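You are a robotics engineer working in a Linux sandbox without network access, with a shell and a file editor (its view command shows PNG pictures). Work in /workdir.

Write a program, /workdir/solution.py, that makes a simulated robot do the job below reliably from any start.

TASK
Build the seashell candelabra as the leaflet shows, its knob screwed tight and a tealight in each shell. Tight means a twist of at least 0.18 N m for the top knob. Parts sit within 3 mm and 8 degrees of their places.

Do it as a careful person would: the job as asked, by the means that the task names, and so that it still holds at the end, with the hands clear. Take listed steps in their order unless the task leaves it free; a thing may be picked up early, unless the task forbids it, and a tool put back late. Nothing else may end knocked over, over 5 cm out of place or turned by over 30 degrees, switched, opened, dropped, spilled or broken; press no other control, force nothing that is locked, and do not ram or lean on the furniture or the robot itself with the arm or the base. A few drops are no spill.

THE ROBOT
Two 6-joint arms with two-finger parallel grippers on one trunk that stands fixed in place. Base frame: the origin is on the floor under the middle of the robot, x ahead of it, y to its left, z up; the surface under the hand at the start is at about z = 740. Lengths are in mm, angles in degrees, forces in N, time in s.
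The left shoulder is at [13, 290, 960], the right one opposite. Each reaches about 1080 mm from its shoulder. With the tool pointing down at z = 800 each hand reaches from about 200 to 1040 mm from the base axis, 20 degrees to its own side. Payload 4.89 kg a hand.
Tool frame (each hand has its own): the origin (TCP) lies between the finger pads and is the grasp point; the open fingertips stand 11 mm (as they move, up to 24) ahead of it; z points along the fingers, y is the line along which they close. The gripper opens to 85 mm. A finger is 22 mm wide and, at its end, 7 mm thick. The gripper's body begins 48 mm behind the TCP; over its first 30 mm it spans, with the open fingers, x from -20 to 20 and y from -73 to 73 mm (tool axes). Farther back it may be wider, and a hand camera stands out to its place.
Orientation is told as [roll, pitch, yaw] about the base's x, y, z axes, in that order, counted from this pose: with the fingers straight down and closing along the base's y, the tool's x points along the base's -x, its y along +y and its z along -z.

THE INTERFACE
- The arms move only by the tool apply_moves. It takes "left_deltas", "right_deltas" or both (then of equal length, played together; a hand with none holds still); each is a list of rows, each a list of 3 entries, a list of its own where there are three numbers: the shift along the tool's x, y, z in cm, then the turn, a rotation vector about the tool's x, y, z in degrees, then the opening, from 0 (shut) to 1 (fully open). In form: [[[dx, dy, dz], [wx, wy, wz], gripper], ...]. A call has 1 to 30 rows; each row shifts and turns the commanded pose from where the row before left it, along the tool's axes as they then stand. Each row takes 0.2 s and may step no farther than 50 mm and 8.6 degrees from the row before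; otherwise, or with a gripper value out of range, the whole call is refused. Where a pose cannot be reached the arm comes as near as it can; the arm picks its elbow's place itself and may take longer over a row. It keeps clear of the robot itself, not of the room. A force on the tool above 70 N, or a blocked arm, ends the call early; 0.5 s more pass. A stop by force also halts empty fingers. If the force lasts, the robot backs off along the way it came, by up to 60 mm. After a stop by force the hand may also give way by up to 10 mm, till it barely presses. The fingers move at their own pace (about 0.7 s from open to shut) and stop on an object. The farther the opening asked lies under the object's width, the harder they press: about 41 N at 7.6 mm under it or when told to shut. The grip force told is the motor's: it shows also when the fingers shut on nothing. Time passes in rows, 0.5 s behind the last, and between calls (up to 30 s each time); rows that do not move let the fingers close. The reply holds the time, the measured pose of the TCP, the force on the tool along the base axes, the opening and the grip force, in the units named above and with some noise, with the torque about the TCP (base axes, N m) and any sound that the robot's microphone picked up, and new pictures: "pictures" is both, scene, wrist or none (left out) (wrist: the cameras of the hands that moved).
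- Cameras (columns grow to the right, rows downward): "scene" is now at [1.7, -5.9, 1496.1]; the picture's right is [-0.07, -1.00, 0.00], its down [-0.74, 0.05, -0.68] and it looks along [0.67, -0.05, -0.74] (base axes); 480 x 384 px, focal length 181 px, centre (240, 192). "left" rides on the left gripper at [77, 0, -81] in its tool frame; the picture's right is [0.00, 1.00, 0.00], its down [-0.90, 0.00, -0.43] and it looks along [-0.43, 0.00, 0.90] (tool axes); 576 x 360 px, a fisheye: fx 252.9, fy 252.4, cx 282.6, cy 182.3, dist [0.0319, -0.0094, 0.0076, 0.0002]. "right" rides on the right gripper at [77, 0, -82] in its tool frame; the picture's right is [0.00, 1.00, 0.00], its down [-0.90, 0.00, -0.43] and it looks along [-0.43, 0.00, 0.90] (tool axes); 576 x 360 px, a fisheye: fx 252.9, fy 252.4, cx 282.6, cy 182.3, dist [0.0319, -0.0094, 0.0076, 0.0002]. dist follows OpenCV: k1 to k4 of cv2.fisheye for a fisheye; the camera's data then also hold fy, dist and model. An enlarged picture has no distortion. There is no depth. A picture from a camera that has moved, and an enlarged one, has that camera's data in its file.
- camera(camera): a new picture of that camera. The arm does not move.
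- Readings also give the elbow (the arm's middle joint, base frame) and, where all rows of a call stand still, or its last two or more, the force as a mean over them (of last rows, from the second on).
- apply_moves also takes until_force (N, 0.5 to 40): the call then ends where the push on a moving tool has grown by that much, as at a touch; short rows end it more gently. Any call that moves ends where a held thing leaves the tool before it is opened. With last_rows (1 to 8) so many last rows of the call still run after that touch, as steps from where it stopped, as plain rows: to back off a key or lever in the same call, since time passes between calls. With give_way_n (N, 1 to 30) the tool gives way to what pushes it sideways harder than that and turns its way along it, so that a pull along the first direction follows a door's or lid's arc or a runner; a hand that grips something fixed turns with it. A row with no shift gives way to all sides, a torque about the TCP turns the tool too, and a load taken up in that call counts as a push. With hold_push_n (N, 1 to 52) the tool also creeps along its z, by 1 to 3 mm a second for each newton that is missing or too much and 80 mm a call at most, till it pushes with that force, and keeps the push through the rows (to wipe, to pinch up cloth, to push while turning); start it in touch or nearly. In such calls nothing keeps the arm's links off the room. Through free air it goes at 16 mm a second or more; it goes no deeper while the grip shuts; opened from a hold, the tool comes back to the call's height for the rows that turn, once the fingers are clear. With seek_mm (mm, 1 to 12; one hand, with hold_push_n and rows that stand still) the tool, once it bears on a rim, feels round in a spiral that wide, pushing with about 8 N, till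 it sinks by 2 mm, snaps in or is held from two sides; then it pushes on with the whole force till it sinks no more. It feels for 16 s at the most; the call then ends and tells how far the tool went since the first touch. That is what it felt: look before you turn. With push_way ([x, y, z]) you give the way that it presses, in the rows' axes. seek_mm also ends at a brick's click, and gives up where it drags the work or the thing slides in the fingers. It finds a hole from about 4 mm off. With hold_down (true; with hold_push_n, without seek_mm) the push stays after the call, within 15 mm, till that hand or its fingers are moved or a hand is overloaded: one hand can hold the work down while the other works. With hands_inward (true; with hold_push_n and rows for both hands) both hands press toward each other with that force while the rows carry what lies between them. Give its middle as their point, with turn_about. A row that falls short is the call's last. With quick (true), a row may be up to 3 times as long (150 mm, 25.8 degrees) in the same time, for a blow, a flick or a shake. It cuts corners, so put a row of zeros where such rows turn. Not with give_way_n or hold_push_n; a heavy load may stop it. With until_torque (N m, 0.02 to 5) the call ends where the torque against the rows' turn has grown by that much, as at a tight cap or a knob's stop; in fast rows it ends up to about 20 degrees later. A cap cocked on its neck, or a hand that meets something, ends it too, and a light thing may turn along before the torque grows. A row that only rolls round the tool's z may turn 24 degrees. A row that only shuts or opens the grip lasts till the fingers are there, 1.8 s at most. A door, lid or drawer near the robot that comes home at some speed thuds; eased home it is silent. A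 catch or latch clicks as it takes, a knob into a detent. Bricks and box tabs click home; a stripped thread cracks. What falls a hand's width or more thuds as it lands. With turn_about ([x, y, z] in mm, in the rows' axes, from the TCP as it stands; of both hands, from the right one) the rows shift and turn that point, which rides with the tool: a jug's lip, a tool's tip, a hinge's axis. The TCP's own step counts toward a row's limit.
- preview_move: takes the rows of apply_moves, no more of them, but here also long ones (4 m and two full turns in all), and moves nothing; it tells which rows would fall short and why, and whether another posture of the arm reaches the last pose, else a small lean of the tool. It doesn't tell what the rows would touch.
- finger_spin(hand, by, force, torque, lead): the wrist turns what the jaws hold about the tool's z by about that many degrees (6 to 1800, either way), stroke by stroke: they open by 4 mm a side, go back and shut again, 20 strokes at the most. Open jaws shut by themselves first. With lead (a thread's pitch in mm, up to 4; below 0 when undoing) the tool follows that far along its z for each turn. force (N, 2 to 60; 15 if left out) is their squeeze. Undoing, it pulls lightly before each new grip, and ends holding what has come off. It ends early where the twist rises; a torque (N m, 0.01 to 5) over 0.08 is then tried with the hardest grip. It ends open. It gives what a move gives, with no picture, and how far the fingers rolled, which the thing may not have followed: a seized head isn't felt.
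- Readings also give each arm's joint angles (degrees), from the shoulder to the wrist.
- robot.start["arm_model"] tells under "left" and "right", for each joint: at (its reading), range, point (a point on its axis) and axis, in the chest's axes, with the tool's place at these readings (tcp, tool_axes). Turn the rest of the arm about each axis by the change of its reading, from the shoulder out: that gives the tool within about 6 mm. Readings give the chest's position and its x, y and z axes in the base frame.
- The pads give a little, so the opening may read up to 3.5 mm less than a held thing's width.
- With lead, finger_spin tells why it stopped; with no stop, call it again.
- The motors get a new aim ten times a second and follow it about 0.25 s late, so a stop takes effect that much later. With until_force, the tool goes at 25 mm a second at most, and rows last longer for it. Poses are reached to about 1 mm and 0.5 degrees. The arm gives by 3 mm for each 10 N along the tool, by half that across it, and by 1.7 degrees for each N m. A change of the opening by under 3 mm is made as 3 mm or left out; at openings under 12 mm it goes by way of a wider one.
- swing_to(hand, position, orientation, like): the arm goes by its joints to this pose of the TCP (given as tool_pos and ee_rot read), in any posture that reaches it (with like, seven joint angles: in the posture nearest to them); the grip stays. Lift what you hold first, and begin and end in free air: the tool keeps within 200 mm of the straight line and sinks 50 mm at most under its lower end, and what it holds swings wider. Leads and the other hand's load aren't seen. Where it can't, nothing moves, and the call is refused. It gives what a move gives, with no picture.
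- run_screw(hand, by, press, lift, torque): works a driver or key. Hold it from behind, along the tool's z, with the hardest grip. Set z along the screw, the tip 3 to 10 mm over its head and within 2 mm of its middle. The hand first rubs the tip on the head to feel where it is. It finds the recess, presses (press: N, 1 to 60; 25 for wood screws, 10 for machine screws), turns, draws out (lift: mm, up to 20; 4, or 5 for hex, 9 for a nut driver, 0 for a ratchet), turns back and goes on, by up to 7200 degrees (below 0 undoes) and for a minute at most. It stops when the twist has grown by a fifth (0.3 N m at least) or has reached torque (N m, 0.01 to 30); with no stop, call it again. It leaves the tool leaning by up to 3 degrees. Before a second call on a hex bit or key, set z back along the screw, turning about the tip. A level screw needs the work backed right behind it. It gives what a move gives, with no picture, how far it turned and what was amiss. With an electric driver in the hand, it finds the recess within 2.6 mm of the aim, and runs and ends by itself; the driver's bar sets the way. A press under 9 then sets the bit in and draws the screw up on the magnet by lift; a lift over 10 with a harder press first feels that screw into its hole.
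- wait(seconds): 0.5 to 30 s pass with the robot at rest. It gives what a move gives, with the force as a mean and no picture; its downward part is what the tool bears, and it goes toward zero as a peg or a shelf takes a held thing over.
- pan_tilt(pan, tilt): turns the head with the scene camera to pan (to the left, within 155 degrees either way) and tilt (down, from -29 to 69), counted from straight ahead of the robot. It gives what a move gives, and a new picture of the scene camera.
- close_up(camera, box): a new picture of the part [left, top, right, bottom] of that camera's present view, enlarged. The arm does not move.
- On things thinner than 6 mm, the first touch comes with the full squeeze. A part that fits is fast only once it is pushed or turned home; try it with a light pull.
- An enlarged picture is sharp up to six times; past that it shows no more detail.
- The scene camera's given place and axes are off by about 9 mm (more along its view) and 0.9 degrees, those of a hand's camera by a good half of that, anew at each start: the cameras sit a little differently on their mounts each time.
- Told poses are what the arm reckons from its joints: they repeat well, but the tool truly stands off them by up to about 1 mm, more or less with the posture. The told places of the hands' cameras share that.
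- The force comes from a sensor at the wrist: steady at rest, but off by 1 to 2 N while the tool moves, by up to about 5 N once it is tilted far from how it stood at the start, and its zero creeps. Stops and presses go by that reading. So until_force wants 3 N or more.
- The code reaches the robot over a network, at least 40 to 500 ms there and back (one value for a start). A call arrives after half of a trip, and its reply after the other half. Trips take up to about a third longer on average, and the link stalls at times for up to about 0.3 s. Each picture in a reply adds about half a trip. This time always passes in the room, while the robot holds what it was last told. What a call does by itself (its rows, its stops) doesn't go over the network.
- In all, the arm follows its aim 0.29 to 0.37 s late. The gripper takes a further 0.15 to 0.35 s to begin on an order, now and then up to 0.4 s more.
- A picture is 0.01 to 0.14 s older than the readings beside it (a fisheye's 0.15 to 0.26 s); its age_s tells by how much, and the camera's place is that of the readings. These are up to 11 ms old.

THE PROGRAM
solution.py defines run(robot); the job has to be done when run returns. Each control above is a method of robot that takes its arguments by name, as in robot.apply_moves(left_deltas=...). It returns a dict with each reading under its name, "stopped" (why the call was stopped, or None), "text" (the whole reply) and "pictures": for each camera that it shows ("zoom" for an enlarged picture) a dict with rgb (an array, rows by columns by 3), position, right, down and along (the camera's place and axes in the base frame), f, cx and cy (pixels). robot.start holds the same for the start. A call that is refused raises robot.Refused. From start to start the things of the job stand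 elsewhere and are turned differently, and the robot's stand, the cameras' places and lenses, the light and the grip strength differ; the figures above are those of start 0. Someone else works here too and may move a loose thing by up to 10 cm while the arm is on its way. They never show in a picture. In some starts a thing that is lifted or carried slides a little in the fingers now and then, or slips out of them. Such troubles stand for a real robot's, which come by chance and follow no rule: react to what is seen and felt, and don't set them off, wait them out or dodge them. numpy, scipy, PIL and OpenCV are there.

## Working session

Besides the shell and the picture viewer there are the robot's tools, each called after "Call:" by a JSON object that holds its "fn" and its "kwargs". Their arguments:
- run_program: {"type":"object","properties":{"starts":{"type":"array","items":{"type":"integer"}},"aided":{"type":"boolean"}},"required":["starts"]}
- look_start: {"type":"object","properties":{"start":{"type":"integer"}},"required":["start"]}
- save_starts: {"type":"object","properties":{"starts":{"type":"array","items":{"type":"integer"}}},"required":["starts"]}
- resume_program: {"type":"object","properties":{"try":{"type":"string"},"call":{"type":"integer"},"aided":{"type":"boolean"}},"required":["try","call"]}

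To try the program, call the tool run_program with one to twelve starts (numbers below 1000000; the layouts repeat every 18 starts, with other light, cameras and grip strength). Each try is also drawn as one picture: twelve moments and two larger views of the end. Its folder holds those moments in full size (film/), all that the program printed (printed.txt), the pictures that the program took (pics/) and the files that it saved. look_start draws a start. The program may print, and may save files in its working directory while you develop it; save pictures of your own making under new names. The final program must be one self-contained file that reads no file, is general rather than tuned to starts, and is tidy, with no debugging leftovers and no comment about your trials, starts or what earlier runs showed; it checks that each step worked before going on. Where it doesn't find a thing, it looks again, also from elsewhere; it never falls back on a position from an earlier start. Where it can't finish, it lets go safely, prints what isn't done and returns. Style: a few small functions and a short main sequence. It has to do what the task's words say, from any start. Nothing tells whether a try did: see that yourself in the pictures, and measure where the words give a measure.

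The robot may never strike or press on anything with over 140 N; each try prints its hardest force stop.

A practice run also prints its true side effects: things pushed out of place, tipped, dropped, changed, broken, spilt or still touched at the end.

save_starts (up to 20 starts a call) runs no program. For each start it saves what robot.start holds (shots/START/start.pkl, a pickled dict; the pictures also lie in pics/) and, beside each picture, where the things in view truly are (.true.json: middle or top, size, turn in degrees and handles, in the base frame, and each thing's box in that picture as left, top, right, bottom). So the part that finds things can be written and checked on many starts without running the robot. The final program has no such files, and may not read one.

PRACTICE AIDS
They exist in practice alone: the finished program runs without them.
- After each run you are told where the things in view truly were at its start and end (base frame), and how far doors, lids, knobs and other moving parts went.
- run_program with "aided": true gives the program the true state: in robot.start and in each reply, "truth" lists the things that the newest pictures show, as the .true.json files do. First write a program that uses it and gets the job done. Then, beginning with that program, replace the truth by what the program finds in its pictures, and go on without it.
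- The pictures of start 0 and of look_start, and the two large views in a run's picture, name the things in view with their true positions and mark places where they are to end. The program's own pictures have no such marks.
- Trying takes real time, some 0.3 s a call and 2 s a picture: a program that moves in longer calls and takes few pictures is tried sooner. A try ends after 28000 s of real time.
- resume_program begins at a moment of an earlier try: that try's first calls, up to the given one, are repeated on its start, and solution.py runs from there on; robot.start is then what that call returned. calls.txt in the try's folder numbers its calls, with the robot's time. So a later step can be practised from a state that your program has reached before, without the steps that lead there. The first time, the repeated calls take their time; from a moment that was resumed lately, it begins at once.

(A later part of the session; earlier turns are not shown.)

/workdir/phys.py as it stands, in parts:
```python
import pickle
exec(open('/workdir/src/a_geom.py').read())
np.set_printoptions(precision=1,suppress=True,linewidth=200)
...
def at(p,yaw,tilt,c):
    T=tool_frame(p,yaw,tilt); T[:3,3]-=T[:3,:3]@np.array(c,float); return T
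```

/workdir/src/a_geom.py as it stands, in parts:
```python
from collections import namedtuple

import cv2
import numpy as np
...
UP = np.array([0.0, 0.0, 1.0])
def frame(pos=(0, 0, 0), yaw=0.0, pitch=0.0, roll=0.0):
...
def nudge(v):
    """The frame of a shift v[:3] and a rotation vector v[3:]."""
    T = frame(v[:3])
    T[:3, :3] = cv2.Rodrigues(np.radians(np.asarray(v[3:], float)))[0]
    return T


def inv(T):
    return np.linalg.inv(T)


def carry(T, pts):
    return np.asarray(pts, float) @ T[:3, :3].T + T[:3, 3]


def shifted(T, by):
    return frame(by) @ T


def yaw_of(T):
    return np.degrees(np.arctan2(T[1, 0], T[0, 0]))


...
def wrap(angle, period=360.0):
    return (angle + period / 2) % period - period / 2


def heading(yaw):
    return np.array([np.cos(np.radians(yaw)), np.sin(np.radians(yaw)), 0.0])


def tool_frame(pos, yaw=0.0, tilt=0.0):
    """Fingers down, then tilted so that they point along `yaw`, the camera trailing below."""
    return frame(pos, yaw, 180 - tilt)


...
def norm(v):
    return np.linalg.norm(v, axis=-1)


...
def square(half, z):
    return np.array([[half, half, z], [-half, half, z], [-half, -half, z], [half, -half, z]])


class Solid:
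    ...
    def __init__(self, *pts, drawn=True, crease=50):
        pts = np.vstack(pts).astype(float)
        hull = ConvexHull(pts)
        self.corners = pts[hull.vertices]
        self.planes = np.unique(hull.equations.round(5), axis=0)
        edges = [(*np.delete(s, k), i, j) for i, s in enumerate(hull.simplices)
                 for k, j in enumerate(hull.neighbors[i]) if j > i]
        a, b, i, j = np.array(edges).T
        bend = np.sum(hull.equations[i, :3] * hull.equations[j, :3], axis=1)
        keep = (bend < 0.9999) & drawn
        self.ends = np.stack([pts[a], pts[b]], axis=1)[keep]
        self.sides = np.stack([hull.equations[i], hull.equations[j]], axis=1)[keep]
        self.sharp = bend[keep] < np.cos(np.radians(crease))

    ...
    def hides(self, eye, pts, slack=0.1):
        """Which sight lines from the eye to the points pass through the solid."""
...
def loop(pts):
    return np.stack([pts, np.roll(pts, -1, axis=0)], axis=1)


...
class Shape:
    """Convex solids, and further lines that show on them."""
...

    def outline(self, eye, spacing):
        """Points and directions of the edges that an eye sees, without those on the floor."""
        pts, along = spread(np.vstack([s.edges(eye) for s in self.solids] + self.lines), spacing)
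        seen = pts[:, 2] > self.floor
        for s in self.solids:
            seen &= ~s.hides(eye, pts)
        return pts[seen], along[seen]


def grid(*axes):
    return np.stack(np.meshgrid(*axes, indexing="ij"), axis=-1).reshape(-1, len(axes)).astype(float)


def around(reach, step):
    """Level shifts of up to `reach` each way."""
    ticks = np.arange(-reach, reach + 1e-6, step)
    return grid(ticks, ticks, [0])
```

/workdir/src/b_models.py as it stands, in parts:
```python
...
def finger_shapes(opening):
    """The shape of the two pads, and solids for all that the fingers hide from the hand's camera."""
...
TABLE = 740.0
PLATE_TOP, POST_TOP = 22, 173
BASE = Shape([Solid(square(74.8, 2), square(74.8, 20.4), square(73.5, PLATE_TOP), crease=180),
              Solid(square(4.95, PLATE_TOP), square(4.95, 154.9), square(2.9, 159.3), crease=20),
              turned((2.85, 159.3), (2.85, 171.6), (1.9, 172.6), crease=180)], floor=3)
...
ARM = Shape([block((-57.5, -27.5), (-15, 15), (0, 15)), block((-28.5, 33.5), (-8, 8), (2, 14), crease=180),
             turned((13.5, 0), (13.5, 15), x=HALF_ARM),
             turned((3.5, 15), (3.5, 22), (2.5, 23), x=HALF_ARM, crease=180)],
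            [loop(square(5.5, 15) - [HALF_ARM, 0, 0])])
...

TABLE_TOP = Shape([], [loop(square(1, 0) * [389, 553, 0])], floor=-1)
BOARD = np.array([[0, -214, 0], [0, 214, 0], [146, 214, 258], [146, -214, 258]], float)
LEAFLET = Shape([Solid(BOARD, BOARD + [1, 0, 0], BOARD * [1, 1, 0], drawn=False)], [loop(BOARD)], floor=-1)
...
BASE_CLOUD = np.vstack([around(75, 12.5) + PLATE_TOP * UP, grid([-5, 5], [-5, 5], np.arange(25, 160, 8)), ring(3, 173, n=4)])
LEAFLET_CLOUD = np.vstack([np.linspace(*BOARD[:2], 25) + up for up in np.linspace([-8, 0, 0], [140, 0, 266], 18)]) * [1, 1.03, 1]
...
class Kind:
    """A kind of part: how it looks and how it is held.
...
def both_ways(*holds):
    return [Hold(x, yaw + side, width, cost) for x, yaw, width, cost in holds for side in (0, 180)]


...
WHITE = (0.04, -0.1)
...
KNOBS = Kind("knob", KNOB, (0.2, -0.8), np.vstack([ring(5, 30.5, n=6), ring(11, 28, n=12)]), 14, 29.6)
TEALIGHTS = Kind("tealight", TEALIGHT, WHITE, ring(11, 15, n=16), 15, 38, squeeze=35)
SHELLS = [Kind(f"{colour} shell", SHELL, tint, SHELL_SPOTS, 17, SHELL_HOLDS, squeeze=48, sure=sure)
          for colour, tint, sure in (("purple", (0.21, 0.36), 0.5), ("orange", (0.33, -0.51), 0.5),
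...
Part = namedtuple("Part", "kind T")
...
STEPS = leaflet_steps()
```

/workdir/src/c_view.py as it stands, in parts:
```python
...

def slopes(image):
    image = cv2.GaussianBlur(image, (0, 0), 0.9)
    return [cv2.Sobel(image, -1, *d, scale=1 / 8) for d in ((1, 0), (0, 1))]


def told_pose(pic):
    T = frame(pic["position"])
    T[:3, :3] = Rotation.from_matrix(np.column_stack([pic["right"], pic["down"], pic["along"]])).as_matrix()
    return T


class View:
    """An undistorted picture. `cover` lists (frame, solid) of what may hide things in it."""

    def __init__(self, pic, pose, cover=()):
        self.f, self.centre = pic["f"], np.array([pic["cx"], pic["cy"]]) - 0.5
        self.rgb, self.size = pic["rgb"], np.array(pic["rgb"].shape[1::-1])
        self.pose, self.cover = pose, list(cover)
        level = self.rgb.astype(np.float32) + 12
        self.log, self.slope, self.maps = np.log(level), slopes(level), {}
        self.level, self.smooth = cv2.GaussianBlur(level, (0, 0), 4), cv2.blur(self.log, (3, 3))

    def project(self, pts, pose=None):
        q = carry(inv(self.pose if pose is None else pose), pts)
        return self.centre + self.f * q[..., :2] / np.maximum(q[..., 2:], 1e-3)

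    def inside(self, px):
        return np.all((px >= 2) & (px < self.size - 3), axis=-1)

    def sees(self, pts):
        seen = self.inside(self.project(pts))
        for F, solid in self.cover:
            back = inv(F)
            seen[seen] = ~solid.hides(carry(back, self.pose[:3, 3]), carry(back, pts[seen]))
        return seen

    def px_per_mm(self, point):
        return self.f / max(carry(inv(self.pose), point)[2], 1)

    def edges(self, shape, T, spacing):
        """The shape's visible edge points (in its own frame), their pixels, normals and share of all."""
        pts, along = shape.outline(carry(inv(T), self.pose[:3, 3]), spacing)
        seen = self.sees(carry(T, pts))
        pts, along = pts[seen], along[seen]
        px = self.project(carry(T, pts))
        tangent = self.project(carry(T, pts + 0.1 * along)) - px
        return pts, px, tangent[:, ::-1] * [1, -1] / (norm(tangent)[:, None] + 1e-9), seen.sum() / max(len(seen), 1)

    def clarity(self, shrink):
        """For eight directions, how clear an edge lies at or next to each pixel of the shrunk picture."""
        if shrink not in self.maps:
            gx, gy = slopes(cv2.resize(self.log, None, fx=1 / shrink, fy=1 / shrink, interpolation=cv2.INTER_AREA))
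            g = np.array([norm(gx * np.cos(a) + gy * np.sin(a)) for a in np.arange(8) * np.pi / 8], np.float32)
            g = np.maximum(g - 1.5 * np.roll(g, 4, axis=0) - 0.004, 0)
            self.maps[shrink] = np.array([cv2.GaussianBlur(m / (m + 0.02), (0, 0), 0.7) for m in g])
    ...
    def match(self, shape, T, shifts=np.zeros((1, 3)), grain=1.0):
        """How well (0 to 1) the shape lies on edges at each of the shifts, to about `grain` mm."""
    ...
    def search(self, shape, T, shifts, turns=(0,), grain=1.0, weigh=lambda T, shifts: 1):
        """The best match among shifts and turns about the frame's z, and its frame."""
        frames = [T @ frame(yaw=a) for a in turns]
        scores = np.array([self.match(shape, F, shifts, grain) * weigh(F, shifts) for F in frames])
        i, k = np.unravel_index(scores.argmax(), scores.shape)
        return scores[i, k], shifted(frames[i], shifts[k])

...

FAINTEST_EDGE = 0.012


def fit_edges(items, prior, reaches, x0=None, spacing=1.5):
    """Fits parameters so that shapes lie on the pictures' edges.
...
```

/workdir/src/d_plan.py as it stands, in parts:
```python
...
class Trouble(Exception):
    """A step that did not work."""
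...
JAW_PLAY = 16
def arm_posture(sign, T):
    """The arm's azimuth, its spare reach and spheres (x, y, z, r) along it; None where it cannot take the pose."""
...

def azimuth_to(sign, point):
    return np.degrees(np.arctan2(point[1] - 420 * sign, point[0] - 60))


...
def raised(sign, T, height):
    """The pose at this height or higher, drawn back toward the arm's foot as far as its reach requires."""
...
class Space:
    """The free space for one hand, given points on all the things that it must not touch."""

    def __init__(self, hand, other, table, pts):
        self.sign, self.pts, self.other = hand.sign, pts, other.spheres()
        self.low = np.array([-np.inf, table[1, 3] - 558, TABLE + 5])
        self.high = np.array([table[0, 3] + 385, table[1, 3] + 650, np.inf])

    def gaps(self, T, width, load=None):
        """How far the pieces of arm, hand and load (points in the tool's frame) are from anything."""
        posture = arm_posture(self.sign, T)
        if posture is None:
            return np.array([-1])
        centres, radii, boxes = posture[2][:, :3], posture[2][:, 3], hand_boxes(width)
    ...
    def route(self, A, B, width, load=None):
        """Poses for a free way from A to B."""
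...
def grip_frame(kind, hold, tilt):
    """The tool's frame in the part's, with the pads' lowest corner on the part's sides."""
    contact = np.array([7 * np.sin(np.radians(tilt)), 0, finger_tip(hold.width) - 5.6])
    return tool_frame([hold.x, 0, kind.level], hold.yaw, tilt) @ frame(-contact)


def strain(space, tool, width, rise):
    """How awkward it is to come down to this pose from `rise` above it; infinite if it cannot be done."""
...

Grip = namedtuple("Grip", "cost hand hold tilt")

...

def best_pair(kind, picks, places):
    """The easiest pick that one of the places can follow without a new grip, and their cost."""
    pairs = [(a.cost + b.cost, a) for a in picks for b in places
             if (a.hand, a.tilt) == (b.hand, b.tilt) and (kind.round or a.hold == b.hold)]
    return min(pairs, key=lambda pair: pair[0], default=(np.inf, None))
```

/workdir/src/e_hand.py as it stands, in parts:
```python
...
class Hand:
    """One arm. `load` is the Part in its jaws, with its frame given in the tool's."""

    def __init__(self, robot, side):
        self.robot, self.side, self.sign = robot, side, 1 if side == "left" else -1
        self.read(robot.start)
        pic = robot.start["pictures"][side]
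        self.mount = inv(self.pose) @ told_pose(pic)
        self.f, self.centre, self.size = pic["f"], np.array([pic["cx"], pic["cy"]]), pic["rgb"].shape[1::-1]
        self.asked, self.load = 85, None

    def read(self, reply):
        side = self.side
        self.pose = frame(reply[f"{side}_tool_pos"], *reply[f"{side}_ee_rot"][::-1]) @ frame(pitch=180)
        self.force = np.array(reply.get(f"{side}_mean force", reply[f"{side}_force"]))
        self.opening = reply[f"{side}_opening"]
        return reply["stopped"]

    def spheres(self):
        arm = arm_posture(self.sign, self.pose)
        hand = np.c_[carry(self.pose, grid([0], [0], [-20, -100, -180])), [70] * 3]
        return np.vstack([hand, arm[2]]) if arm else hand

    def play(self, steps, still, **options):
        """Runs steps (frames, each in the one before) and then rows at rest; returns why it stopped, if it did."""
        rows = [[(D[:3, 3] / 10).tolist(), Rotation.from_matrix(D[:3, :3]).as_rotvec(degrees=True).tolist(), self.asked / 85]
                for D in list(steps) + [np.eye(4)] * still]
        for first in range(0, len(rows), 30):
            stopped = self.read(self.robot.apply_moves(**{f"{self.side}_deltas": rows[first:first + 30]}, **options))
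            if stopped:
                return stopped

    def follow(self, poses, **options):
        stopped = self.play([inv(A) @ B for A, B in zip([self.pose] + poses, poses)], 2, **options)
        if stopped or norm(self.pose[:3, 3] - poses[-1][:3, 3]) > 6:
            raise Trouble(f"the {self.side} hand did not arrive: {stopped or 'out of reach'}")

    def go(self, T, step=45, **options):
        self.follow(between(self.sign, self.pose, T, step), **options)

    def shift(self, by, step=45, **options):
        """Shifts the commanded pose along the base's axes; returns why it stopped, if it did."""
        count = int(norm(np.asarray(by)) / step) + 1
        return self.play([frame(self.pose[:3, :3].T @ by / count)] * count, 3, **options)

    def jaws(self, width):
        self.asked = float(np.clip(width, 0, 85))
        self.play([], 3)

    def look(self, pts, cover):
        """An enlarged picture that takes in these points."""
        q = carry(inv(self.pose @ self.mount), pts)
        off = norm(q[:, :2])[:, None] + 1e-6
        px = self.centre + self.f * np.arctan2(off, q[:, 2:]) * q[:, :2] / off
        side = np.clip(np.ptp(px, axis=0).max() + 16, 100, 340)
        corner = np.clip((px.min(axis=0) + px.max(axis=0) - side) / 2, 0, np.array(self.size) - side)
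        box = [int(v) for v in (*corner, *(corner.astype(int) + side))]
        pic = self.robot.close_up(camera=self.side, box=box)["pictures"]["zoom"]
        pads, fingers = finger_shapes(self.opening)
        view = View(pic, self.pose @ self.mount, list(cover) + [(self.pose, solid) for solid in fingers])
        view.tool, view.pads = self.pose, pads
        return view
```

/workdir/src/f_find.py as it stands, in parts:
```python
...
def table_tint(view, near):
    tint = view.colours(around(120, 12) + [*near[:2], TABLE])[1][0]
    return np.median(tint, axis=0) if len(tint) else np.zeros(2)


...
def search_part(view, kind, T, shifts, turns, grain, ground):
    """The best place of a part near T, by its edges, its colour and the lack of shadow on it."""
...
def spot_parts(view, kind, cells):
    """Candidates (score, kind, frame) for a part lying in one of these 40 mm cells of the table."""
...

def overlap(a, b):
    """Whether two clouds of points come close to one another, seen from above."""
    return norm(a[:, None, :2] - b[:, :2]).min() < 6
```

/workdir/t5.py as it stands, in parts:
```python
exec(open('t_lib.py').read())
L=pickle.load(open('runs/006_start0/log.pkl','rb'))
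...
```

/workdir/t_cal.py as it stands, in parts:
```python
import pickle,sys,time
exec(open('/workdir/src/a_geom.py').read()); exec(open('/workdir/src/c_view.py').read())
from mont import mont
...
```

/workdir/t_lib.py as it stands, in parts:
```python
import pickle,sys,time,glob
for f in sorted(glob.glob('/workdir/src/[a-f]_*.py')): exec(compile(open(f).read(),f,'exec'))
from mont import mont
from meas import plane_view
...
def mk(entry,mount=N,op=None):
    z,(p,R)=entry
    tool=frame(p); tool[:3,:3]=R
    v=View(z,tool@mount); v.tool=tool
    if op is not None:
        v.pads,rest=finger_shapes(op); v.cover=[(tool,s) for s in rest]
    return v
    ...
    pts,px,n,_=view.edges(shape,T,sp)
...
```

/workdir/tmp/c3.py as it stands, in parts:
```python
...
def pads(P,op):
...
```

```bash
cd /workdir && python3 - <<'E'
s=open('src/c_view.py').read()
old=s[s.index('    def sees('):s.index('    def px_per_mm')]
new='''    def sees(self, pts):
        seen, eye = self.inside(self.project(pts)), self.pose[:3, 3]
        if not self.cover or not seen.any():
            return seen
        middle = pts.mean(axis=0)
        way = (middle - eye) / norm(middle - eye)
        aside = norm(np.cross(self.balls[:, :3] - eye, way)) - self.balls[:, 3]
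        for k in np.flatnonzero(aside < norm(pts - middle).max()):
            back, solid = inv(self.cover[k][0]), self.cover[k][1]
            seen[seen] = ~solid.hides(carry(back, eye), carry(back, pts[seen]))
        return seen

    def hide(self, cover):
        """Adds things, each (frame, solid), that may stand in the way."""
        self.cover += cover
        self.balls = np.array([[*carry(F, solid.middle), solid.radius] for F, solid in self.cover])
        return self

    def behind(self, cover):
        """The same picture with further things standing in the way."""
        view = copy(self)
        view.cover = list(self.cover)
        return view.hide(cover)

'''
new=new.replace('''    def hide(self, cover):
        """Adds things, each (frame, solid), that may stand in the way."""
        self.cover += cover
        self.balls = np.array([[*carry(F, solid.middle), solid.radius] for F, solid in self.cover])
        return self

    def behind(self, cover):
        """The same picture with further things standing in the way."""
        view = copy(self)
        view.cover = list(self.cover)
        return view.hide(cover)
''','''    def behind(self, cover):
        """The same picture with further things, each (frame, solid), that may stand in the way."""
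        view = copy(self)
        view.cover = self.cover + cover
        view.balls = np.array([[*carry(F, solid.middle), solid.radius] for F, solid in view.cover])
        return view
''')
s=s.replace(old,new)
s=s.replace('''    """An undistorted picture. `cover` lists (frame, solid) of what may hide things in it."""

    def __init__(self, pic, pose, cover=()):''','''    """An undistorted picture, and the camera's frame."""

    def __init__(self, pic, pose):''').replace("self.pose, self.cover = pose, list(cover)","self.pose, self.cover = pose, []")
s=s.replace("\n\nFAINTEST_EDGE = 0.012\n","").replace("def slopes(image):","FAINTEST_EDGE = 0.012\n\n\ndef slopes(image):")
open('src/c_view.py','w').write(s)
s=open('src/a_geom.py').read()
s=s.replace("from collections import namedtuple\n","from collections import namedtuple\nfrom copy import copy\n")
s=s.replace("        self.corners = pts[hull.vertices]\n","        self.middle = (pts.min(axis=0) + pts.max(axis=0)) / 2\n        self.radius = norm(pts - self.middle).max()\n")
s=s.replace('''    def outline(self, eye''','''    def at(self, T):
        return [(T, solid) for solid in self.solids]

    def outline(self, eye''')
open('src/a_geom.py','w').write(s)
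s=open('src/e_hand.py').read()
s=s.replace("def look(self, pts, cover):","def look(self, pts):").replace("View(pic, self.pose @ self.mount, list(cover) + [(self.pose, solid) for solid in fingers])","View(pic, self.pose @ self.mount).behind([(self.pose, solid) for solid in fingers])")
s=s.replace("self.asked, self.load = 85, None","self.asked, self.load, self.hover = 85, None, self.pose\n        self.home = tool_frame([400, 300 * self.sign, 1230])")
s=s.replace('''    """One arm. `load` is the Part in its jaws, with its frame given in the tool's."""''','''    """One arm. `load` is the Part in its jaws (in the tool's frame), `hover` the free pose that it came down from."""''')
s=s.replace('''    def jaws(self''','''    def rise(self):
        """Goes straight back up to the height that it came down from."""
        if self.hover[2, 3] > self.pose[2, 3] + 2:
            stopped = self.shift((self.hover[2, 3] - self.pose[2, 3]) * UP, step=20)
            if stopped:
                raise Trouble(f"the {self.side} hand was stopped on its way up: {stopped}")

    def jaws(self''')
open('src/e_hand.py','w').write(s)
s=open('t_lib.py').read()
s=s.replace("v.pads,rest=finger_shapes(op); v.cover=[(tool,s) for s in rest]","v.pads,rest=finger_shapes(op); v=v.behind([(tool,s) for s in rest])")
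open('t_lib.py','w').write(s)
s=open('src/f_find.py').read()
s=s[:s.index('def overlap')]+'''def overlap(a, b):
    return cdist(a[:, :2], b[:, :2]).min() < 6


def fit_level(view, shape, T, reaches, turns=True):
    """The frame near T, at the same height and upright, that suits the picture's edges best."""
    def moved(x):
        return T @ frame([x[0], x[1], 0], x[2])

    return moved(fit_edges(lambda x: [(view, view.pose, shape, moved(x))], [2, 2, 2 if turns else 1e-3], reaches)[0])


def locate(view, kind, T, reach, swing):
    """A score and the exact frame of an upright part that lies within `reach` mm and `swing` degrees of T."""
    ground, step = table_tint(view, T[:3, 3]), 2 if kind.shape is ARM else 5
    turns = (0,) if kind.round else np.arange(-swing, swing + 1, step)
    _, T = search_part(view, kind, T, around(reach, 1.5), turns, 1.3, ground)
    turns = (0,) if kind.round else np.arange(-1, 1.1, 0.5) * step
    score, T = search_part(view, kind, T, around(1.5, 0.5), turns, 0.8, ground)
    return score, fit_level(view, kind.shape, T, (1.5, 1, 0.7, 0.7), not kind.round)


def locate_base(view, T, reach):
    _, T = view.search(BASE, T, around(reach, 1.5), np.arange(-4, 5, 1), 1.5)
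    T = fit_level(view, BASE, T, (2, 1.5, 1, 0.7, 0.7))
    return view.match(BASE, T, grain=1.2)[0], T


def locate_load(view, load):
    """A score and the frame, in the tool's, of a part that may have slid between the pads."""
    kind, pivot = load.kind, frame([0, 0, 18])

    def slid(x):
        return shifted(pivot @ frame(pitch=x[2]) @ inv(pivot) @ load.T, [x[0], 0, x[1]])

    ticks = np.arange(-8, 8.1, 1)
    shifts = grid(ticks, [0], ticks)
    pitches = np.arange(-12, 13, 3)
    scores = np.array([view.match(kind.shape, view.tool @ slid([0, 0, a]), shifts @ view.tool[:3, :3].T, 0.8) for a in pitches])
    i, k = np.unravel_index((scores - 0.004 * norm(shifts) - 0.002 * np.abs(pitches)[:, None]).argmax(), scores.shape)
    start = np.array([shifts[k, 0], shifts[k, 2], pitches[i]])
    x, _ = fit_edges(lambda x: [(view, view.pose, kind.shape, view.tool @ slid(start + x))], [1, 1, 1.5], (1.2, 0.8, 0.6, 0.6))
    return view.match(kind.shape, view.tool @ slid(start + x), grain=0.8)[0], slid(start + x)


def fit_mount(views, mount, base):
    """The camera's true place on the hand and the base's frame, from pictures that show pads and base."""
    shifts = grid(np.arange(-20, 21, 2), np.arange(-16, 17, 2), np.arange(-24, 25, 2))
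    score = sum(v.match(v.pads, v.tool, shifts @ v.tool[:3, :3].T, 1.2) for v in views)
    mount = shifted(mount, -shifts[score.argmax()])
    x, _ = fit_edges(lambda x: [(v, v.tool @ mount @ nudge(x), v.pads, v.tool) for v in views],
                     [3, 3, 3, 0.1, 0.1, 0.1], (1.5, 1, 0.7))
    mount = mount @ nudge(x)
    _, base = views[0].search(BASE, base, around(55, 2.5), np.arange(-8, 9, 2), 2.5)

    def items(x):
        return [(v, v.tool @ mount @ nudge(x[:6]), shape, T) for v in views
                for shape, T in ((v.pads, v.tool), (BASE, base @ frame([x[6], x[7], 0], x[8])))]

    x, share = fit_edges(items, [3, 3, 3, 0.3, 0.3, 0.3, 5, 5, 3], (5, 4, 3, 2, 1.5, 1, 1, 0.7, 0.7))
    if share < 0.7:
        raise Trouble("the hand's camera does not show the base where it was")
    return mount @ nudge(x[:6]), base @ frame([x[6], x[7], 0], x[8])
'''
open('src/f_find.py','w').write(s)
E
cat > src/g_bench.py <<'E'


# ---------------------------------------------------------------- what is known of the table and the things on it

class Bench:
    """`loose` lists the Parts on the table, `built` those on the base (in its frame), one for each step done."""

    def __init__(self, robot):
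        self.robot, self.hands = robot, [Hand(robot, "left"), Hand(robot, "right")]
        self.loose, self.built = [], []
        for hand in self.hands:
            hand.go(hand.home)
        pic = robot.pan_tilt(pan=0, tilt=48)["pictures"]["scene"]
        self.head, self.base = View(pic, told_pose(pic)), frame()
        self.find_room()

    def parts(self):
        return self.loose + [Part(part.kind, self.base @ part.T) for part in self.built]

    def others(self, but):
        """All parts but the one that lies at this frame."""
        return [part for part in self.parts() if but is None or norm(part.T[:3, 3] - but[:3, 3]) > 1]

    def cover(self, but=None):
        things = [(part.kind.shape, part.T) for part in self.others(but)] + [(LEAFLET, self.leaflet)]
        return [piece for shape, T in things + [(BASE, self.base)] * (but is not self.base) for piece in shape.at(T)]

    def points(self, but=None):
        things = [(part.kind.cloud, part.T) for part in self.others(but)] + [(LEAFLET_CLOUD, self.leaflet)]
        return np.vstack([carry(T, cloud) for cloud, T in things + [(BASE_CLOUD, self.base)] * (but is not self.base)])

    def spaces(self, but=None):
        pts = self.points(but)
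        return {hand: Space(hand.sign, self.table, pts) for hand in self.hands}

    def on_table(self, pts, margin):
        return np.all(np.abs(carry(inv(self.table), pts)[..., :2]) < HALF_TABLE - margin, axis=-1)

    def seat(self, step):
        """Where the step's part belongs, going by the part that carries it."""
        if step.support is None:
            return self.base @ step.seat
        return self.base @ self.built[step.support].T @ inv(STEPS[step.support].seat) @ step.seat

    def move(self, hand, T):
        """Takes a hand to a free pose by a free way; the other hand is parked first."""
        for other in self.hands:
            if other is not hand and norm(other.pose[:3, 3] - other.home[:3, 3]) > 5:
                self.travel(other, other.home)
        self.travel(hand, T)

    def travel(self, hand, T):
        load = hand.load and carry(hand.load.T, hand.load.kind.cloud)
        hand.follow(self.spaces()[hand].route(hand.pose, T, max(hand.asked, hand.opening), load))
        hand.hover = T

    def park(self):
        for hand in self.hands:
            if norm(hand.pose[:3, 3] - hand.home[:3, 3]) > 5:
                self.travel(hand, hand.home)

    def zoom(self, pts):
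        """An enlarged picture from the head that takes in these points."""
        px = self.head.project(pts)
        box = np.clip([px.min(axis=0), px.max(axis=0)], 0, self.head.size).round().ravel().tolist()
        return View(self.robot.close_up(camera="scene", box=box)["pictures"]["zoom"], self.head.pose)

    def find_room(self):
        _, self.table = self.head.search(TABLE_TOP, frame([720, 0, TABLE]), around(240, 6), grain=6)
        self.table = fit_level(self.head, TABLE_TOP, self.table, (10, 6), turns=False)
        _, self.leaflet = self.head.search(LEAFLET, shifted(self.table, [190, 0, 0]), around(150, 5), range(-12, 13, 3), 5)
        self.leaflet = fit_level(self.head, LEAFLET, self.leaflet, (10, 6, 5))

    def find_base(self):
        """Looks for the base with the head; of its four sides the one that was in front stays so."""
        self.park()
        view = View(self.robot.camera(camera="scene")["pictures"]["scene"], self.head.pose)
        cells = carry(self.table, grid(np.arange(-300, 181, 120), np.arange(-360, 361, 120), [0]))
        turns = yaw_of(self.base) + np.arange(-45, 45, 7.5)
        _, T = max((view.search(BASE, frame(cell), around(60, 4), turns, 4) for cell in cells), key=lambda found: found[0])
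        score, T = locate_base(self.zoom(carry(T, BASE_CLOUD * [1.4, 1.4, 1.1])), T, 9)
        if score < 0.4:
            raise Trouble("the base is not in sight")
        self.base = frame(T[:3, 3], yaw_of(self.base) + wrap(yaw_of(T) - yaw_of(self.base), 90))

    def calibrate(self):
        """Measures where the cameras truly sit: the hands' by their fingers and the base, the head's by the base."""
        self.find_base()
        first = self.base
        for hand in self.hands:
            views, way = [], -25 * hand.sign
            for yaw, tilt, hand.asked in ((way, 0, 85), (way + 60, 0, 34), (way - 60, 20, 60)):
                T = tool_frame(self.base[:3, 3] - 20 * heading(yaw) - 35 * heading(way), yaw, tilt)
                self.move(hand, raised(hand.sign, T, TABLE + 235))
                views.append(hand.look(np.vstack([carry(self.base, square(90, PLATE_TOP)),
                                                  carry(hand.pose, grid([0], [-55, 55], [-10, 25]))])))
            hand.mount, self.base = fit_mount(views, hand.mount, self.base)
        self.park()
        view = self.zoom(carry(first, BASE_CLOUD * [1.4, 1.4, 1.1]))
        score, seen = locate_base(view, frame(first[:3, 3], yaw_of(self.base)), 9)
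        if score < 0.4:
            raise Trouble("the base has been moved")
        pose = shifted(view.pose, self.base[:3, 3] - seen[:3, 3])
        x, _ = fit_edges(lambda x: [(view, pose @ nudge(x), BASE, self.base)], [6, 6, 12, 0.6, 0.6, 0.6], (5, 4, 3, 2, 1.5, 1.5))
        self.head.pose = pose @ nudge(x)
        self.find_room()

    def wanted(self):
        """The kinds of all parts that are still to be built in and have not been found."""
        kinds = [step.kind for step in STEPS[len(self.built):]]
        for part in self.loose:
            kinds.remove(part.kind)
        return kinds

    def collect(self, views):
        """Adds the wanted parts that lie on the table in these pictures, each with the middle of what it shows."""
        cells = carry(self.table, grid(np.arange(-360, 361, 40), np.arange(-520, 521, 40), [0]))
        found, cover = [], self.cover()
        for view, area in views:
            view = view.behind(cover)
            own = [(cell, table_tint(view, cell)) for cell in cells if np.all(np.abs(cell[:2] - area[0]) <= area[1])]
            found += [hit for kind in set(self.wanted()) for hit in spot_parts(view, kind, own)]
        for score, T, kind in sorted(found, key=lambda hit: -hit[0]):
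            cloud = carry(T, kind.cloud)
            if score > kind.sure and kind in self.wanted() and self.on_table(cloud, 5).all() and not overlap(cloud, self.points()):
                self.loose.append(Part(kind, T))

    def survey(self):
        """Finds the loose parts with the head."""
        self.park()
        self.loose, half = [], HALF_TABLE / [2, 3]
        middles = carry(self.table, grid([-half[0], half[0]], [-2 * half[1], 0, 2 * half[1]], [0]))
        self.collect([(self.zoom(middle + square(1, 10) * [*(half + 60), 1]), (middle[:2], half)) for middle in middles])

    def scout(self, kind):
        """Looks over the table with the hands' cameras till a part of this kind is found."""
        half = HALF_TABLE / [3, 4]
        middles = carry(self.table, grid(np.arange(-2, 3, 2) * half[0], np.arange(-3, 4, 2) * half[1], [0]))
        for middle in sorted(middles, key=lambda middle: norm(middle - self.base[:3, 3] - [100, 0, 0])):
            if any(part.kind is kind for part in self.loose):
                return
            hand = self.hands[int(middle[1] < self.table[1, 3])]
            way = azimuth_to(hand.sign, middle)
            poses = [raised(hand.sign, tool_frame(middle - back * heading(way), way, tilt), TABLE + 300)
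                     for back, tilt in ((0, 0), (100, 10), (200, 25), (300, 35))]
            poses = [T for T in poses if self.spaces()[hand].gaps(T, 85).min() > 15]
            if poses:
                hand.asked = 85
                self.move(hand, poses[0])
                self.collect([(hand.look(middle + square(1, 10) * [*(half + 40), 1]), (middle[:2], half + 20))])
E
python3 - <<'E'
s=open('/workdir/src/b_models.py').read()
s=s.replace("TABLE_TOP = Shape([], [loop(square(1, 0) * [389, 553, 0])], floor=-1)","HALF_TABLE = np.array([389, 553])\nTABLE_TOP = Shape([], [loop(square(1, 0) * [*HALF_TABLE, 0])], floor=-1)")
open('/workdir/src/b_models.py','w').write(s)
s=open('/workdir/src/d_plan.py').read()
s=s.replace('''    """The free space for one hand, given points on all the things that it must not touch."""

    def __init__(self, hand, other, table, pts):
        self.sign, self.pts, self.other = hand.sign, pts, other.spheres()
''','''    """The free space for one hand while the other is parked, given points on all that it must not touch."""

    def __init__(self, sign, table, pts):
        parked = home_pose(-sign)
        hand = np.c_[carry(parked, grid([0], [0], [-20, -100, -180])), [70] * 3]
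        self.sign, self.pts, self.other = sign, pts, np.vstack([hand, arm_posture(-sign, parked)[2]])
''').replace("def azimuth_to(","def home_pose(sign):\n    return tool_frame([400, 300 * sign, 1230])\n\n\ndef azimuth_to(")
open('/workdir/src/d_plan.py','w').write(s)
s=open('/workdir/src/e_hand.py').read()
s=s.replace(s[s.index('    def spheres('):s.index('    def play(')],'').replace("self.home = tool_frame([400, 300 * self.sign, 1230])","self.home = home_pose(self.sign)")
open('/workdir/src/e_hand.py','w').write(s)
E
```

```text
(no output)
```

```bash
cd /workdir && python3 - <<'E'
s=open('src/d_plan.py').read()
old=s[s.index('Grip = namedtuple'):s.index('def best_pair')]
new='''Grip = namedtuple("Grip", "cost hand hold tilt tool")


def grips(spaces, kind, T, rise, tilts=(0, 20, 30, 40, -20, -35)):
    """The ways to hold a part at T, the easiest first; `tool` is the tool's frame in the part's."""
    tools = [(hold, tilt, grip_frame(kind, hold, tilt)) for tilt in tilts for hold in kind.holds]
    found = [Grip(hold.cost + strain(space, T @ tool, hold.width, rise), hand, hold, tilt, tool)
             for hand, space in spaces.items() for hold, tilt, tool in tools]
    return sorted((grip for grip in found if grip.cost < np.inf), key=lambda grip: grip.cost)


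'''
open('src/d_plan.py','w').write(s.replace(old,new))
s=open('src/f_find.py').read()
old=s[s.index('def locate(view'):s.index('def locate_base')]
new='''def locate(view, kind, T, reach, any_way=False):
    """A score and the exact frame of an upright part that lies within `reach` mm of T, turned as T is or any way."""
    ground, turns, fine = table_tint(view, T[:3, 3]), np.zeros(1), np.zeros(1)
    if not kind.round:
        turns, fine = np.arange(-10, 11, 2.5), np.arange(-2, 2.1, 1)
        if any_way:
            turns = np.r_[turns, turns + 180] if kind.shape is ARM else np.arange(0, 360, 4)
    _, T = search_part(view, kind, T, around(reach, 1.5), turns, 1.2, ground)
    score, T = search_part(view, kind, T, around(1.5, 0.5), fine, 0.8, ground)
    return score, fit_level(view, kind.shape, T, (1.5, 1, 0.7, 0.7), not kind.round)


'''
open('src/f_find.py','w').write(s.replace(old,new))
s=open('src/b_models.py').read()
s=s.replace('''SHELLS = [Kind(''','''POST = Kind("base", BASE, WHITE, square(40, PLATE_TOP), 140, both_ways((0, 0, 10, 0), (0, 90, 10, 0)))
SHELLS = [Kind(''')
open('src/b_models.py','w').write(s)
E
cat > src/h_job.py <<'E'


# ---------------------------------------------------------------- taking parts up and setting them down

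LOOK_RISE = 70
KNOB_TORQUE = 0.26


def look_rise(step):
    return step.drop + (15 if step.support is None else 60)


def in_frame(kind, T, margin):
    """Points round a part, for a picture of it."""
    return carry(T, kind.cloud) + around(margin, margin)[:, None]


def resting_place(bench, part, *groups):
    """A free frame on the table that a grip out of each group can reach, and that grip of the first group."""
    spaces, spots = bench.spaces(part.T), grid(np.arange(420, 821, 40), np.arange(-400, 401, 40), [TABLE])
    spots = spots[bench.on_table(spots, 90)]
    free = cdist(spots[:, :2], bench.points(part.T)[:, :2]).min(axis=1) - norm(part.kind.cloud[:, :2]).max()
    worth = np.minimum(free, 60) - norm(spots - [600, np.clip(part.T[1, 3], -150, 150), TABLE]) / 10
    for spot in [spots[k] for k in np.argsort(-worth) if free[k] > 20][:20]:
        options = []
        for T in [frame(spot, yaw) for yaw in range(0, 360, 30)]:
            best = [min(((g.cost + strain(spaces[g.hand], T @ g.tool, g.hold.width, LOOK_RISE), g) for g in group[:8]),
                        key=lambda pair: pair[0]) for group in groups]
            options.append((sum(cost for cost, _ in best), T, best[0][1]))
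        cost, T, grip = min(options, key=lambda option: option[0])
        if cost < np.inf:
            return T, grip
    raise Trouble(f"there is no free place to set the {part.kind.name} down")


def choose(bench, step):
    """A loose part for this step, a grip for it and, if the seat needs another grip, where to set it down first."""
    kind, options = step.kind, []
    places = grips(bench.spaces(), kind, bench.seat(step), look_rise(step), *[(0,)] * (kind is KNOBS))
    places = [grip for grip in places if grip.hold.cost < 50]
    for part in bench.loose:
        picks = grips(bench.spaces(part.T), kind, part.T, LOOK_RISE) if part.kind is kind else []
        if picks and places:
            options.append((*best_pair(kind, picks, places), part, picks))
    if not options:
        raise Trouble(f"no {kind.name} can be reached" if places else "its seat is out of reach")
    cost, grip, part, picks = min(options, key=lambda option: option[0])
    if grip:
        return part, grip, None
    return (part, *resting_place(bench, part, picks, places)[::-1])


def approach(bench, step):
    """Brings a hand over a part for this step, and has a close look at it. Returns as `choose` does."""
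    if not any(part.kind is step.kind for part in bench.loose):
        bench.scout(step.kind)
    for _ in range(5):
        part, grip, spot = choose(bench, step)
        kind, hand = part.kind, grip.hand
        hand.asked = grip.hold.width + JAW_PLAY
        bench.move(hand, shifted(part.T @ grip.tool, LOOK_RISE * UP))
        view = hand.look(in_frame(kind, part.T, 18).reshape(-1, 3)).behind(bench.cover(part.T))
        score, T = locate(view, kind, part.T, 12, any_way=True)
        if score < 0.8 * kind.sure:
            raise Trouble("it does not lie where it was seen")
        seen = Part(kind, T)
        bench.loose = [seen if other is part else other for other in bench.loose]
        if norm(T[:3, 3] - part.T[:3, 3]) < 8 and abs(wrap(yaw_of(T) - yaw_of(part.T))) < 8:
            return seen, grip, spot
    raise Trouble("it looks different each time")


def take(bench, part, grip):
    """Comes down on a part from above, grips it and lifts it."""
    hand, tool = grip.hand, part.T @ grip.tool
    hand.go(shifted(tool, 35 * UP), until_force=8)
    hand.go(tool, step=4, until_force=6)
    hand.jaws(part.kind.squeeze)
    hand.grip = grip
    if not hand.holds():
        hand.jaws(grip.hold.width + JAW_PLAY)
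        raise Trouble("the fingers did not close on it")
    off = (inv(hand.pose) @ part.T - inv(grip.tool))[:3, 3]
    hand.load = Part(part.kind, shifted(inv(grip.tool), off * [1, 0, 1]))
    bench.loose = [other for other in bench.loose if other is not part]
    hand.rise()


def ease_down(hand, level, catches=()):
    """Lowers the load till it bears, giving way to pushes from the side; returns its height over `level`.

    It goes in small steps near that level and near the `catches`, heights at which it may meet an edge.
    """
    zero, push, stuck = hand.force, np.zeros(3), False
    for _ in range(50):
        height = (hand.pose @ hand.load.T)[2, 3] - level
        side = norm(push[:2])
        if height < -3 or push[2] > 14 or push[2] > (5 if height < 2.5 else 11) and side < 1.5:
            break
        clear = min(height - edge - 3 for edge in (-1, *catches) if height > edge - 4)
        down = 0 if push[2] > 8 and side >= 1.5 else 1.2 if push[2] > 2.5 or stuck else np.clip(clear, 1.2, 45)
        give = push * [1, 1, 0] / side * min(0.15 + 0.13 * side, 1) if side > 1 else np.zeros(3)
        stuck = hand.shift(give - down * UP, step=4, **{"until_force": 5} if down > 2 else {})
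        if not hand.holds():
            raise Trouble("it slipped out of the fingers")
        push = hand.force - zero
    return (hand.pose @ hand.load.T)[2, 3] - level


def let_go(hand):
    hand.jaws(hand.grip.hold.width + JAW_PLAY)
    hand.load = None
    hand.rise()


def lay_down(bench, hand, T):
    kind = hand.load.kind
    bench.move(hand, shifted(T @ inv(hand.load.T), LOOK_RISE * UP))
    ease_down(hand, TABLE)
    let_go(hand)
    bench.loose.append(Part(kind, T))


def fetch(bench, step):
    """Returns a hand that holds this step's part in a grip that reaches the seat."""
    for _ in range(3):
        part, grip, spot = approach(bench, step)
        take(bench, part, grip)
        if spot is None:
            return grip.hand
        lay_down(bench, grip.hand, spot)
    raise Trouble("no grip suits both the part and its seat")


# ---------------------------------------------------------------- building

def seated_tool(bench, hand, step):
    """The easiest frame of the tool that puts its load on the step's seat."""
    space, turns = bench.spaces()[hand], range(0, 360, 15 if step.kind.round else 360)
    tools = [bench.seat(step) @ frame(yaw=yaw) @ inv(hand.load.T) for yaw in turns]
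    costs = [strain(space, tool, hand.grip.hold.width, look_rise(step)) for tool in tools]
    if min(costs) == np.inf:
        raise Trouble("its seat is out of reach in this grip")
    return tools[np.argmin(costs)]


def take_aim(bench, hand, step):
    """Holds the load over its seat and measures both; returns the tool's frame with the load seated."""
    tool = seated_tool(bench, hand, step)
    turn = yaw_of(inv(bench.seat(step)) @ tool @ hand.load.T) if step.kind.round else 0
    bench.move(hand, shifted(tool, look_rise(step) * UP))
    kind, T = (POST, bench.base) if step.support is None else bench.parts()[len(bench.loose) + step.support]
    view = hand.look(np.vstack([*in_frame(kind, T, 8), *in_frame(step.kind, hand.pose @ hand.load.T, 8)]))
    score, held = locate_load(view.behind(bench.cover()), hand.load)
    note_load(hand, score, held)
    view = view.behind(bench.cover(T) + step.kind.shape.at(hand.pose @ hand.load.T))
    score, T = locate_base(view, T, 9) if kind is POST else locate(view, kind, T, 9)
    if score < 0.8 * kind.sure:
        raise Trouble(f"the {kind.name} is not where it was")
    if kind is POST:
        bench.base = T
    else:
        bench.built[step.support] = Part(kind, inv(bench.base) @ T)
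    return bench.seat(step) @ frame(yaw=turn) @ inv(hand.load.T)


def note_load(hand, score, held):
    pass


def set_on(bench, hand, step):
    """Slides the load down into its seat; the knob only as far as the tip of the screw."""
    stop = 8 if step.kind is KNOBS else 0
    for offset in ((0, 0), (0, 0), (2, 0), (-2, 0), (0, 2), (0, -2)):
        tool = shifted(take_aim(bench, hand, step), [*offset, 0])
        hand.go(shifted(tool, (step.drop + 9) * UP))
        hand.go(shifted(tool, (step.drop + 5) * UP))
        catches = [step.drop - stop - below for below in (0, 14, 17)]
        if abs(ease_down(hand, bench.seat(step)[2, 3] + stop, catches)) < 2.5:
            return
        hand.rise()
    raise Trouble("it does not go into its seat")


def screw_down(hand):
    """Turns the knob till it is tight."""
    for _ in range(6):
        stopped = hand.read(hand.robot.finger_spin(hand=hand.side, by=1800, force=15, torque=KNOB_TORQUE, lead=1))
        if stopped:
            break
    print("spin", stopped, (hand.pose @ hand.load.T)[2, 3] - TABLE)


def confirm(bench, hand, step):
    """Looks at the part that has been let go, and notes it as built."""
    seat = bench.seat(step)
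    view = hand.look(in_frame(step.kind, seat, 10).reshape(-1, 3)).behind(bench.cover())
    score, T = locate(view, step.kind, seat, 4.5)
    bench.built.append(Part(step.kind, inv(bench.base) @ seat))


def recover(bench):
    """Sets down what a hand still holds, and looks at everything afresh."""
    for hand in bench.hands:
        if hand.load and not hand.holds():
            hand.load = None
        hand.rise()
        if hand.load:
            grip = hand.grip._replace(tool=inv(hand.load.T))
            lay_down(bench, hand, resting_place(bench, Part(hand.load.kind, hand.pose @ hand.load.T), [grip])[0])
    bench.find_base()
    bench.survey()


def do_step(bench, step):
    for _ in range(6):
        try:
            hand = fetch(bench, step)
            set_on(bench, hand, step)
            if step.kind is KNOBS:
                screw_down(hand)
            let_go(hand)
            return confirm(bench, hand, step)
        except Trouble as trouble:
            print(f"{step.kind.name}: {trouble}; trying again")
            recover(bench)
    raise Trouble(f"the {step.kind.name} could not be fitted")


def bring_within_reach(bench):
    """Sets the base a little nearer if no hand could turn the knob on it where it stands."""
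    knob = next(step for step in STEPS if step.kind is KNOBS)

    def ease(T):
        found = grips(bench.spaces(bench.base), KNOBS, T @ knob.seat, look_rise(knob) + 10, (0,))
        return found[0].cost if found and not overlap(carry(T, around(81, 6)), bench.points(bench.base)) else np.inf

    if grips(bench.spaces(), KNOBS, bench.base @ knob.seat, look_rise(knob) + 10, (0,)):
        return
    cost, by = min(((length + ease(shifted(bench.base, length * heading(way))), length * heading(way))
                    for length in (42, 80, 120) for way in range(120, 241, 30)), key=lambda pair: pair[0])
    holds = grips(bench.spaces(bench.base), POST, bench.base, 50)
    if cost == np.inf or not holds:
        raise Trouble("the base stands too far off")
    hand = holds[0].hand
    hand.asked = POST.holds[0].width + JAW_PLAY
    bench.move(hand, shifted(bench.base @ holds[0].tool, 50 * UP))
    hand.go(bench.base @ holds[0].tool, step=4, until_force=6)
    hand.jaws(0)
    hand.grip = holds[0]
    for leg in (8 * UP, by, -8 * UP):
        hand.shift(leg, step=5)
    let_go(hand)
    bench.find_base()


def run(robot):
    bench = Bench(robot)
    try:
        bench.calibrate()
        bench.survey()
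        bring_within_reach(bench)
        for step in STEPS:
            do_step(bench, step)
    except Trouble as trouble:
        print(f"Not done: {trouble}.")
    bench.park()
E
python3 - <<'E'
s=open('/workdir/src/e_hand.py').read()
s=s.replace('''    def look(self''','''    def holds(self):
        return -4.5 < self.opening - self.grip.hold.width < 2

    def look(self''').replace("self.asked, self.load, self.hover = 85, None, self.pose","self.asked, self.grip, self.load, self.hover = 85, None, None, self.pose")
open('/workdir/src/e_hand.py','w').write(s)
E
cat > devlog.py <<'E'


# ---- dev logging
import pickle, time, traceback
np.set_printoptions(precision=1, suppress=True, linewidth=200)
DEV = dict(truth=[], recs=[], t0=time.time(), sim=0, bench=None)
def say(*a): print(f"[{DEV['sim']:4.0f}|{time.time()-DEV['t0']:4.0f}]", *a, flush=True)
class Spy:
    def __init__(s, robot): s.r = robot; s.start = robot.start; s.Refused = robot.Refused
    def __getattr__(s, name):
        f = getattr(s.r, name)
        def call(**kw):
            r = f(**kw)
            if r.get('pictures'): DEV['truth'] = r.get('truth') or []; DEV['pic'] = list(r['pictures'].values())[0]
            DEV['sim'] = r.get('time_s', DEV['sim'])
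            if r.get('stopped') or name == 'finger_spin': say('   !', name, r.get('stopped'), r.get('fingers rolled', ''))
            return r
        return call
def near_truth(name, T):
    ts = [t for t in DEV['truth'] if name.split()[-1] in t['name']]
    if not ts: return ''
    c = carry(T, [2.8 if 'shell' in name else 0, 0, 0])
    t = min(ts, key=lambda t: norm(np.array([*t['centre'][:2], t['foot_top_z'][0]]) - c))
    return f"| err {c - [*t['centre'][:2], t['foot_top_z'][0]]} yaw {wrap(yaw_of(T) - t['yaw'], 90 if name == 'base' else 360):.0f} tilt {t['tilt']}"
def record(tag, view, **kw):
    b = DEV['bench']; pk = lambda p: p and (p.kind.name, p.T)
    DEV['recs'].append(dict(tag=tag, pic=DEV['pic'], pose=view.pose, tool=getattr(view, 'tool', None), truth=DEV['truth'], base=b.base, leaflet=b.leaflet, table=b.table,
        loose=[pk(p) for p in b.loose], built=[pk(p) for p in b.built], hands=[dict(pose=h.pose, opening=h.opening, load=pk(h.load), mount=h.mount) for h in b.hands], **kw))
def wrapfn(name, after):
    f = globals()[name]
    def g(*a, **k):
        r = f(*a, **k); after(r, *a, **k); return r
    globals()[name] = g
def _locate(r, view, kind, T, reach, any_way=False):
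    say(f'  locate {kind.name} {r[0]:.2f} d', r[1][:3, 3] - T[:3, 3], f'{wrap(yaw_of(r[1]) - yaw_of(T)):.1f}', near_truth(kind.name, r[1]))
    record('locate', view, kind=kind.name, T=T, result=r, reach=reach, any_way=any_way)
def _base(r, view, T, reach):
    say(f'  base {r[0]:.2f} d', r[1][:2, 3] - T[:2, 3], f'{wrap(yaw_of(r[1]) - yaw_of(T)):.1f}', near_truth('base', r[1])); record('base', view, T=T, result=r)
def _load(r, view, load):
    D = r[1] @ inv(load.T)
    say(f'  load {r[0]:.2f} d', r[1][:3, 3] - load.T[:3, 3], f'pitch {np.degrees(np.arctan2(D[0, 2], D[0, 0])):.1f}', 'nominal', near_truth(load.kind.name, view.tool @ load.T)); record('load', view, result=r)
def _choose(r, bench, step):
    say(f'step {len(bench.built)} {step.kind.name} at', r[0].T[:2, 3], r[1].hand.side, tuple(r[1].hold[:2]), 'tilt', r[1].tilt, f'cost {r[1].cost:.1f}', '' if r[2] is None else f'restage {r[2][:2, 3]}')
wrapfn('locate', _locate); wrapfn('locate_base', _base); wrapfn('locate_load', _load); wrapfn('choose', _choose)
wrapfn('fit_mount', lambda r, views, m, b: say('mount', (inv(m) @ r[0])[:3, 3], near_truth('base', r[1])))
wrapfn('take', lambda r, bench, part, grip: say(f'  took, opening {grip.hand.opening}'))
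_ease, _shift = ease_down, Hand.shift
def ease_down(hand, level, *a, **k):
    p0, f0, trace = hand.pose, hand.force, []
    def shift(s, by, *aa, **kk):
        r = _shift(s, by, *aa, **kk); F = s.force - f0
        trace.append(f"{(s.pose @ s.load.T)[2, 3] - level:.1f}" + (f"{F.round(0).astype(int).tolist()}".replace(' ', '') if norm(F) > 1.2 else '') + '!' * bool(r)); return r
    Hand.shift = shift
    try: return _ease(hand, level, *a, **k)
    finally: Hand.shift = _shift; say('  ease side', hand.pose[:2, 3] - p0[:2, 3], ' '.join(trace))
_survey = Bench.survey
def survey(s):
    _survey(s); say('survey: missing', [k.name for k in s.wanted()])
Bench.survey = survey
_init = Bench.__init__
def init(s, robot): DEV['bench'] = s; _init(s, robot)
Bench.__init__ = init
_run = run
def run(robot):
    try: _run(Spy(robot)); say('END built', len(DEV['bench'].built))
    except Exception: traceback.print_exc(file=__import__('sys').stdout)
    pickle.dump(DEV['recs'], open('recs.pkl', 'wb'))
E
cat > build.py <<'E'
import glob,sys
s=''.join(open(f).read() for f in sorted(glob.glob('/workdir/src/*.py')))
if 'dev' in sys.argv: s+=open('/workdir/devlog.py').read()
for a in sys.argv[1:]:
    if a.endswith('.py'): s+=open(a).read()
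compile(s,'solution.py','exec'); open('/workdir/solution.py','w').write(s); print(len(s.splitlines()),'lines')
E
sed -i 's/\[a-f\]_/[a-h]_/' t_lib.py; python3 build.py dev && python3 -c "import solution"; python3 -m pyflakes solution.py 2>&1 | head
```

```text
1257 lines
python3.13: No module named pyflakes
```

Call:
{"fn": "run_program", "kwargs": {"starts": [0], "aided": true}}

```text
start 0: the program ran to its end; ended at 25 s after 12 calls; force stops 0; side effects: none; picture: runs/015_start0/film.png
truly, at the start (base frame, mm): candelabra base middle [656.0, 6.0, 826.0], turned 0.0 degrees; spacer bead middle [556.0, 167.0, 750.0], turned -53.0 degrees; driftwood arm middle [857.0, -35.0, 751.0], turned -15.0 degrees; shell dish middle [1047.0, -491.0, 750.0], turned -57.0 degrees; tealight middle [706.0, -254.0, 748.0], turned 144.0 degrees; spacer bead middle [764.0, 431.0, 750.0], turned 131.0 degrees; driftwood arm middle [827.0, 213.0, 751.0], turned -109.0 degrees; shell dish middle [586.0, -157.0, 750.0], turned 52.0 degrees; tealight middle [770.0, -474.0, 748.0], turned -143.0 degrees; spacer bead middle [660.0, 215.0, 750.0], turned -68.0 degrees; driftwood arm middle [730.0, 321.0, 751.0], turned -161.0 degrees; shell dish middle [887.0, -446.0, 750.0], turned 94.0 degrees; spacer bead middle [838.0, 37.0, 750.0], turned 72.0 degrees; driftwood arm middle [893.0, 369.0, 751.0], turned 117.0 degrees; shell dish middle [777.0, -132.0, 750.0], turned 124.0 degrees; tealight middle [772.0, -345.0, 748.0], turned 12.0 degrees
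truly, at the end (base frame, mm): candelabra base middle [668.0, 98.0, 826.0], turned -1.0 degrees; spacer bead middle [556.0, 167.0, 750.0], turned -53.0 degrees; driftwood arm middle [857.0, -35.0, 751.0], turned -15.0 degrees; shell dish middle [1047.0, -491.0, 750.0], turned -57.0 degrees; tealight middle [706.0, -254.0, 748.0], turned 144.0 degrees; spacer bead middle [764.0, 431.0, 750.0], turned 131.0 degrees; driftwood arm middle [827.0, 213.0, 751.0], turned -109.0 degrees; shell dish middle [586.0, -157.0, 750.0], turned 52.0 degrees; tealight middle [770.0, -474.0, 748.0], turned -143.0 degrees; spacer bead middle [660.0, 215.0, 750.0], turned -68.0 degrees; driftwood arm middle [730.0, 321.0, 751.0], turned -161.0 degrees; shell dish middle [887.0, -446.0, 750.0], turned 94.0 degrees; tealight middle [854.0, -123.0, 748.0], turned -102.0 degrees; spacer bead middle [838.0, 37.0, 750.0], turned 72.0 degrees; driftwood arm middle [893.0, 369.0, 751.0], turned 117.0 degrees; shell dish middle [777.0, -132.0, 750.0], turned 124.0 degrees
[   6|   9]   base 0.86 d [3.3 0.9] -0.0 | err [-9.2 -2.2  0. ] yaw -0 tilt 0
Not done: the hand's camera does not show the base where it was.
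[  25|  22] END built 0
```

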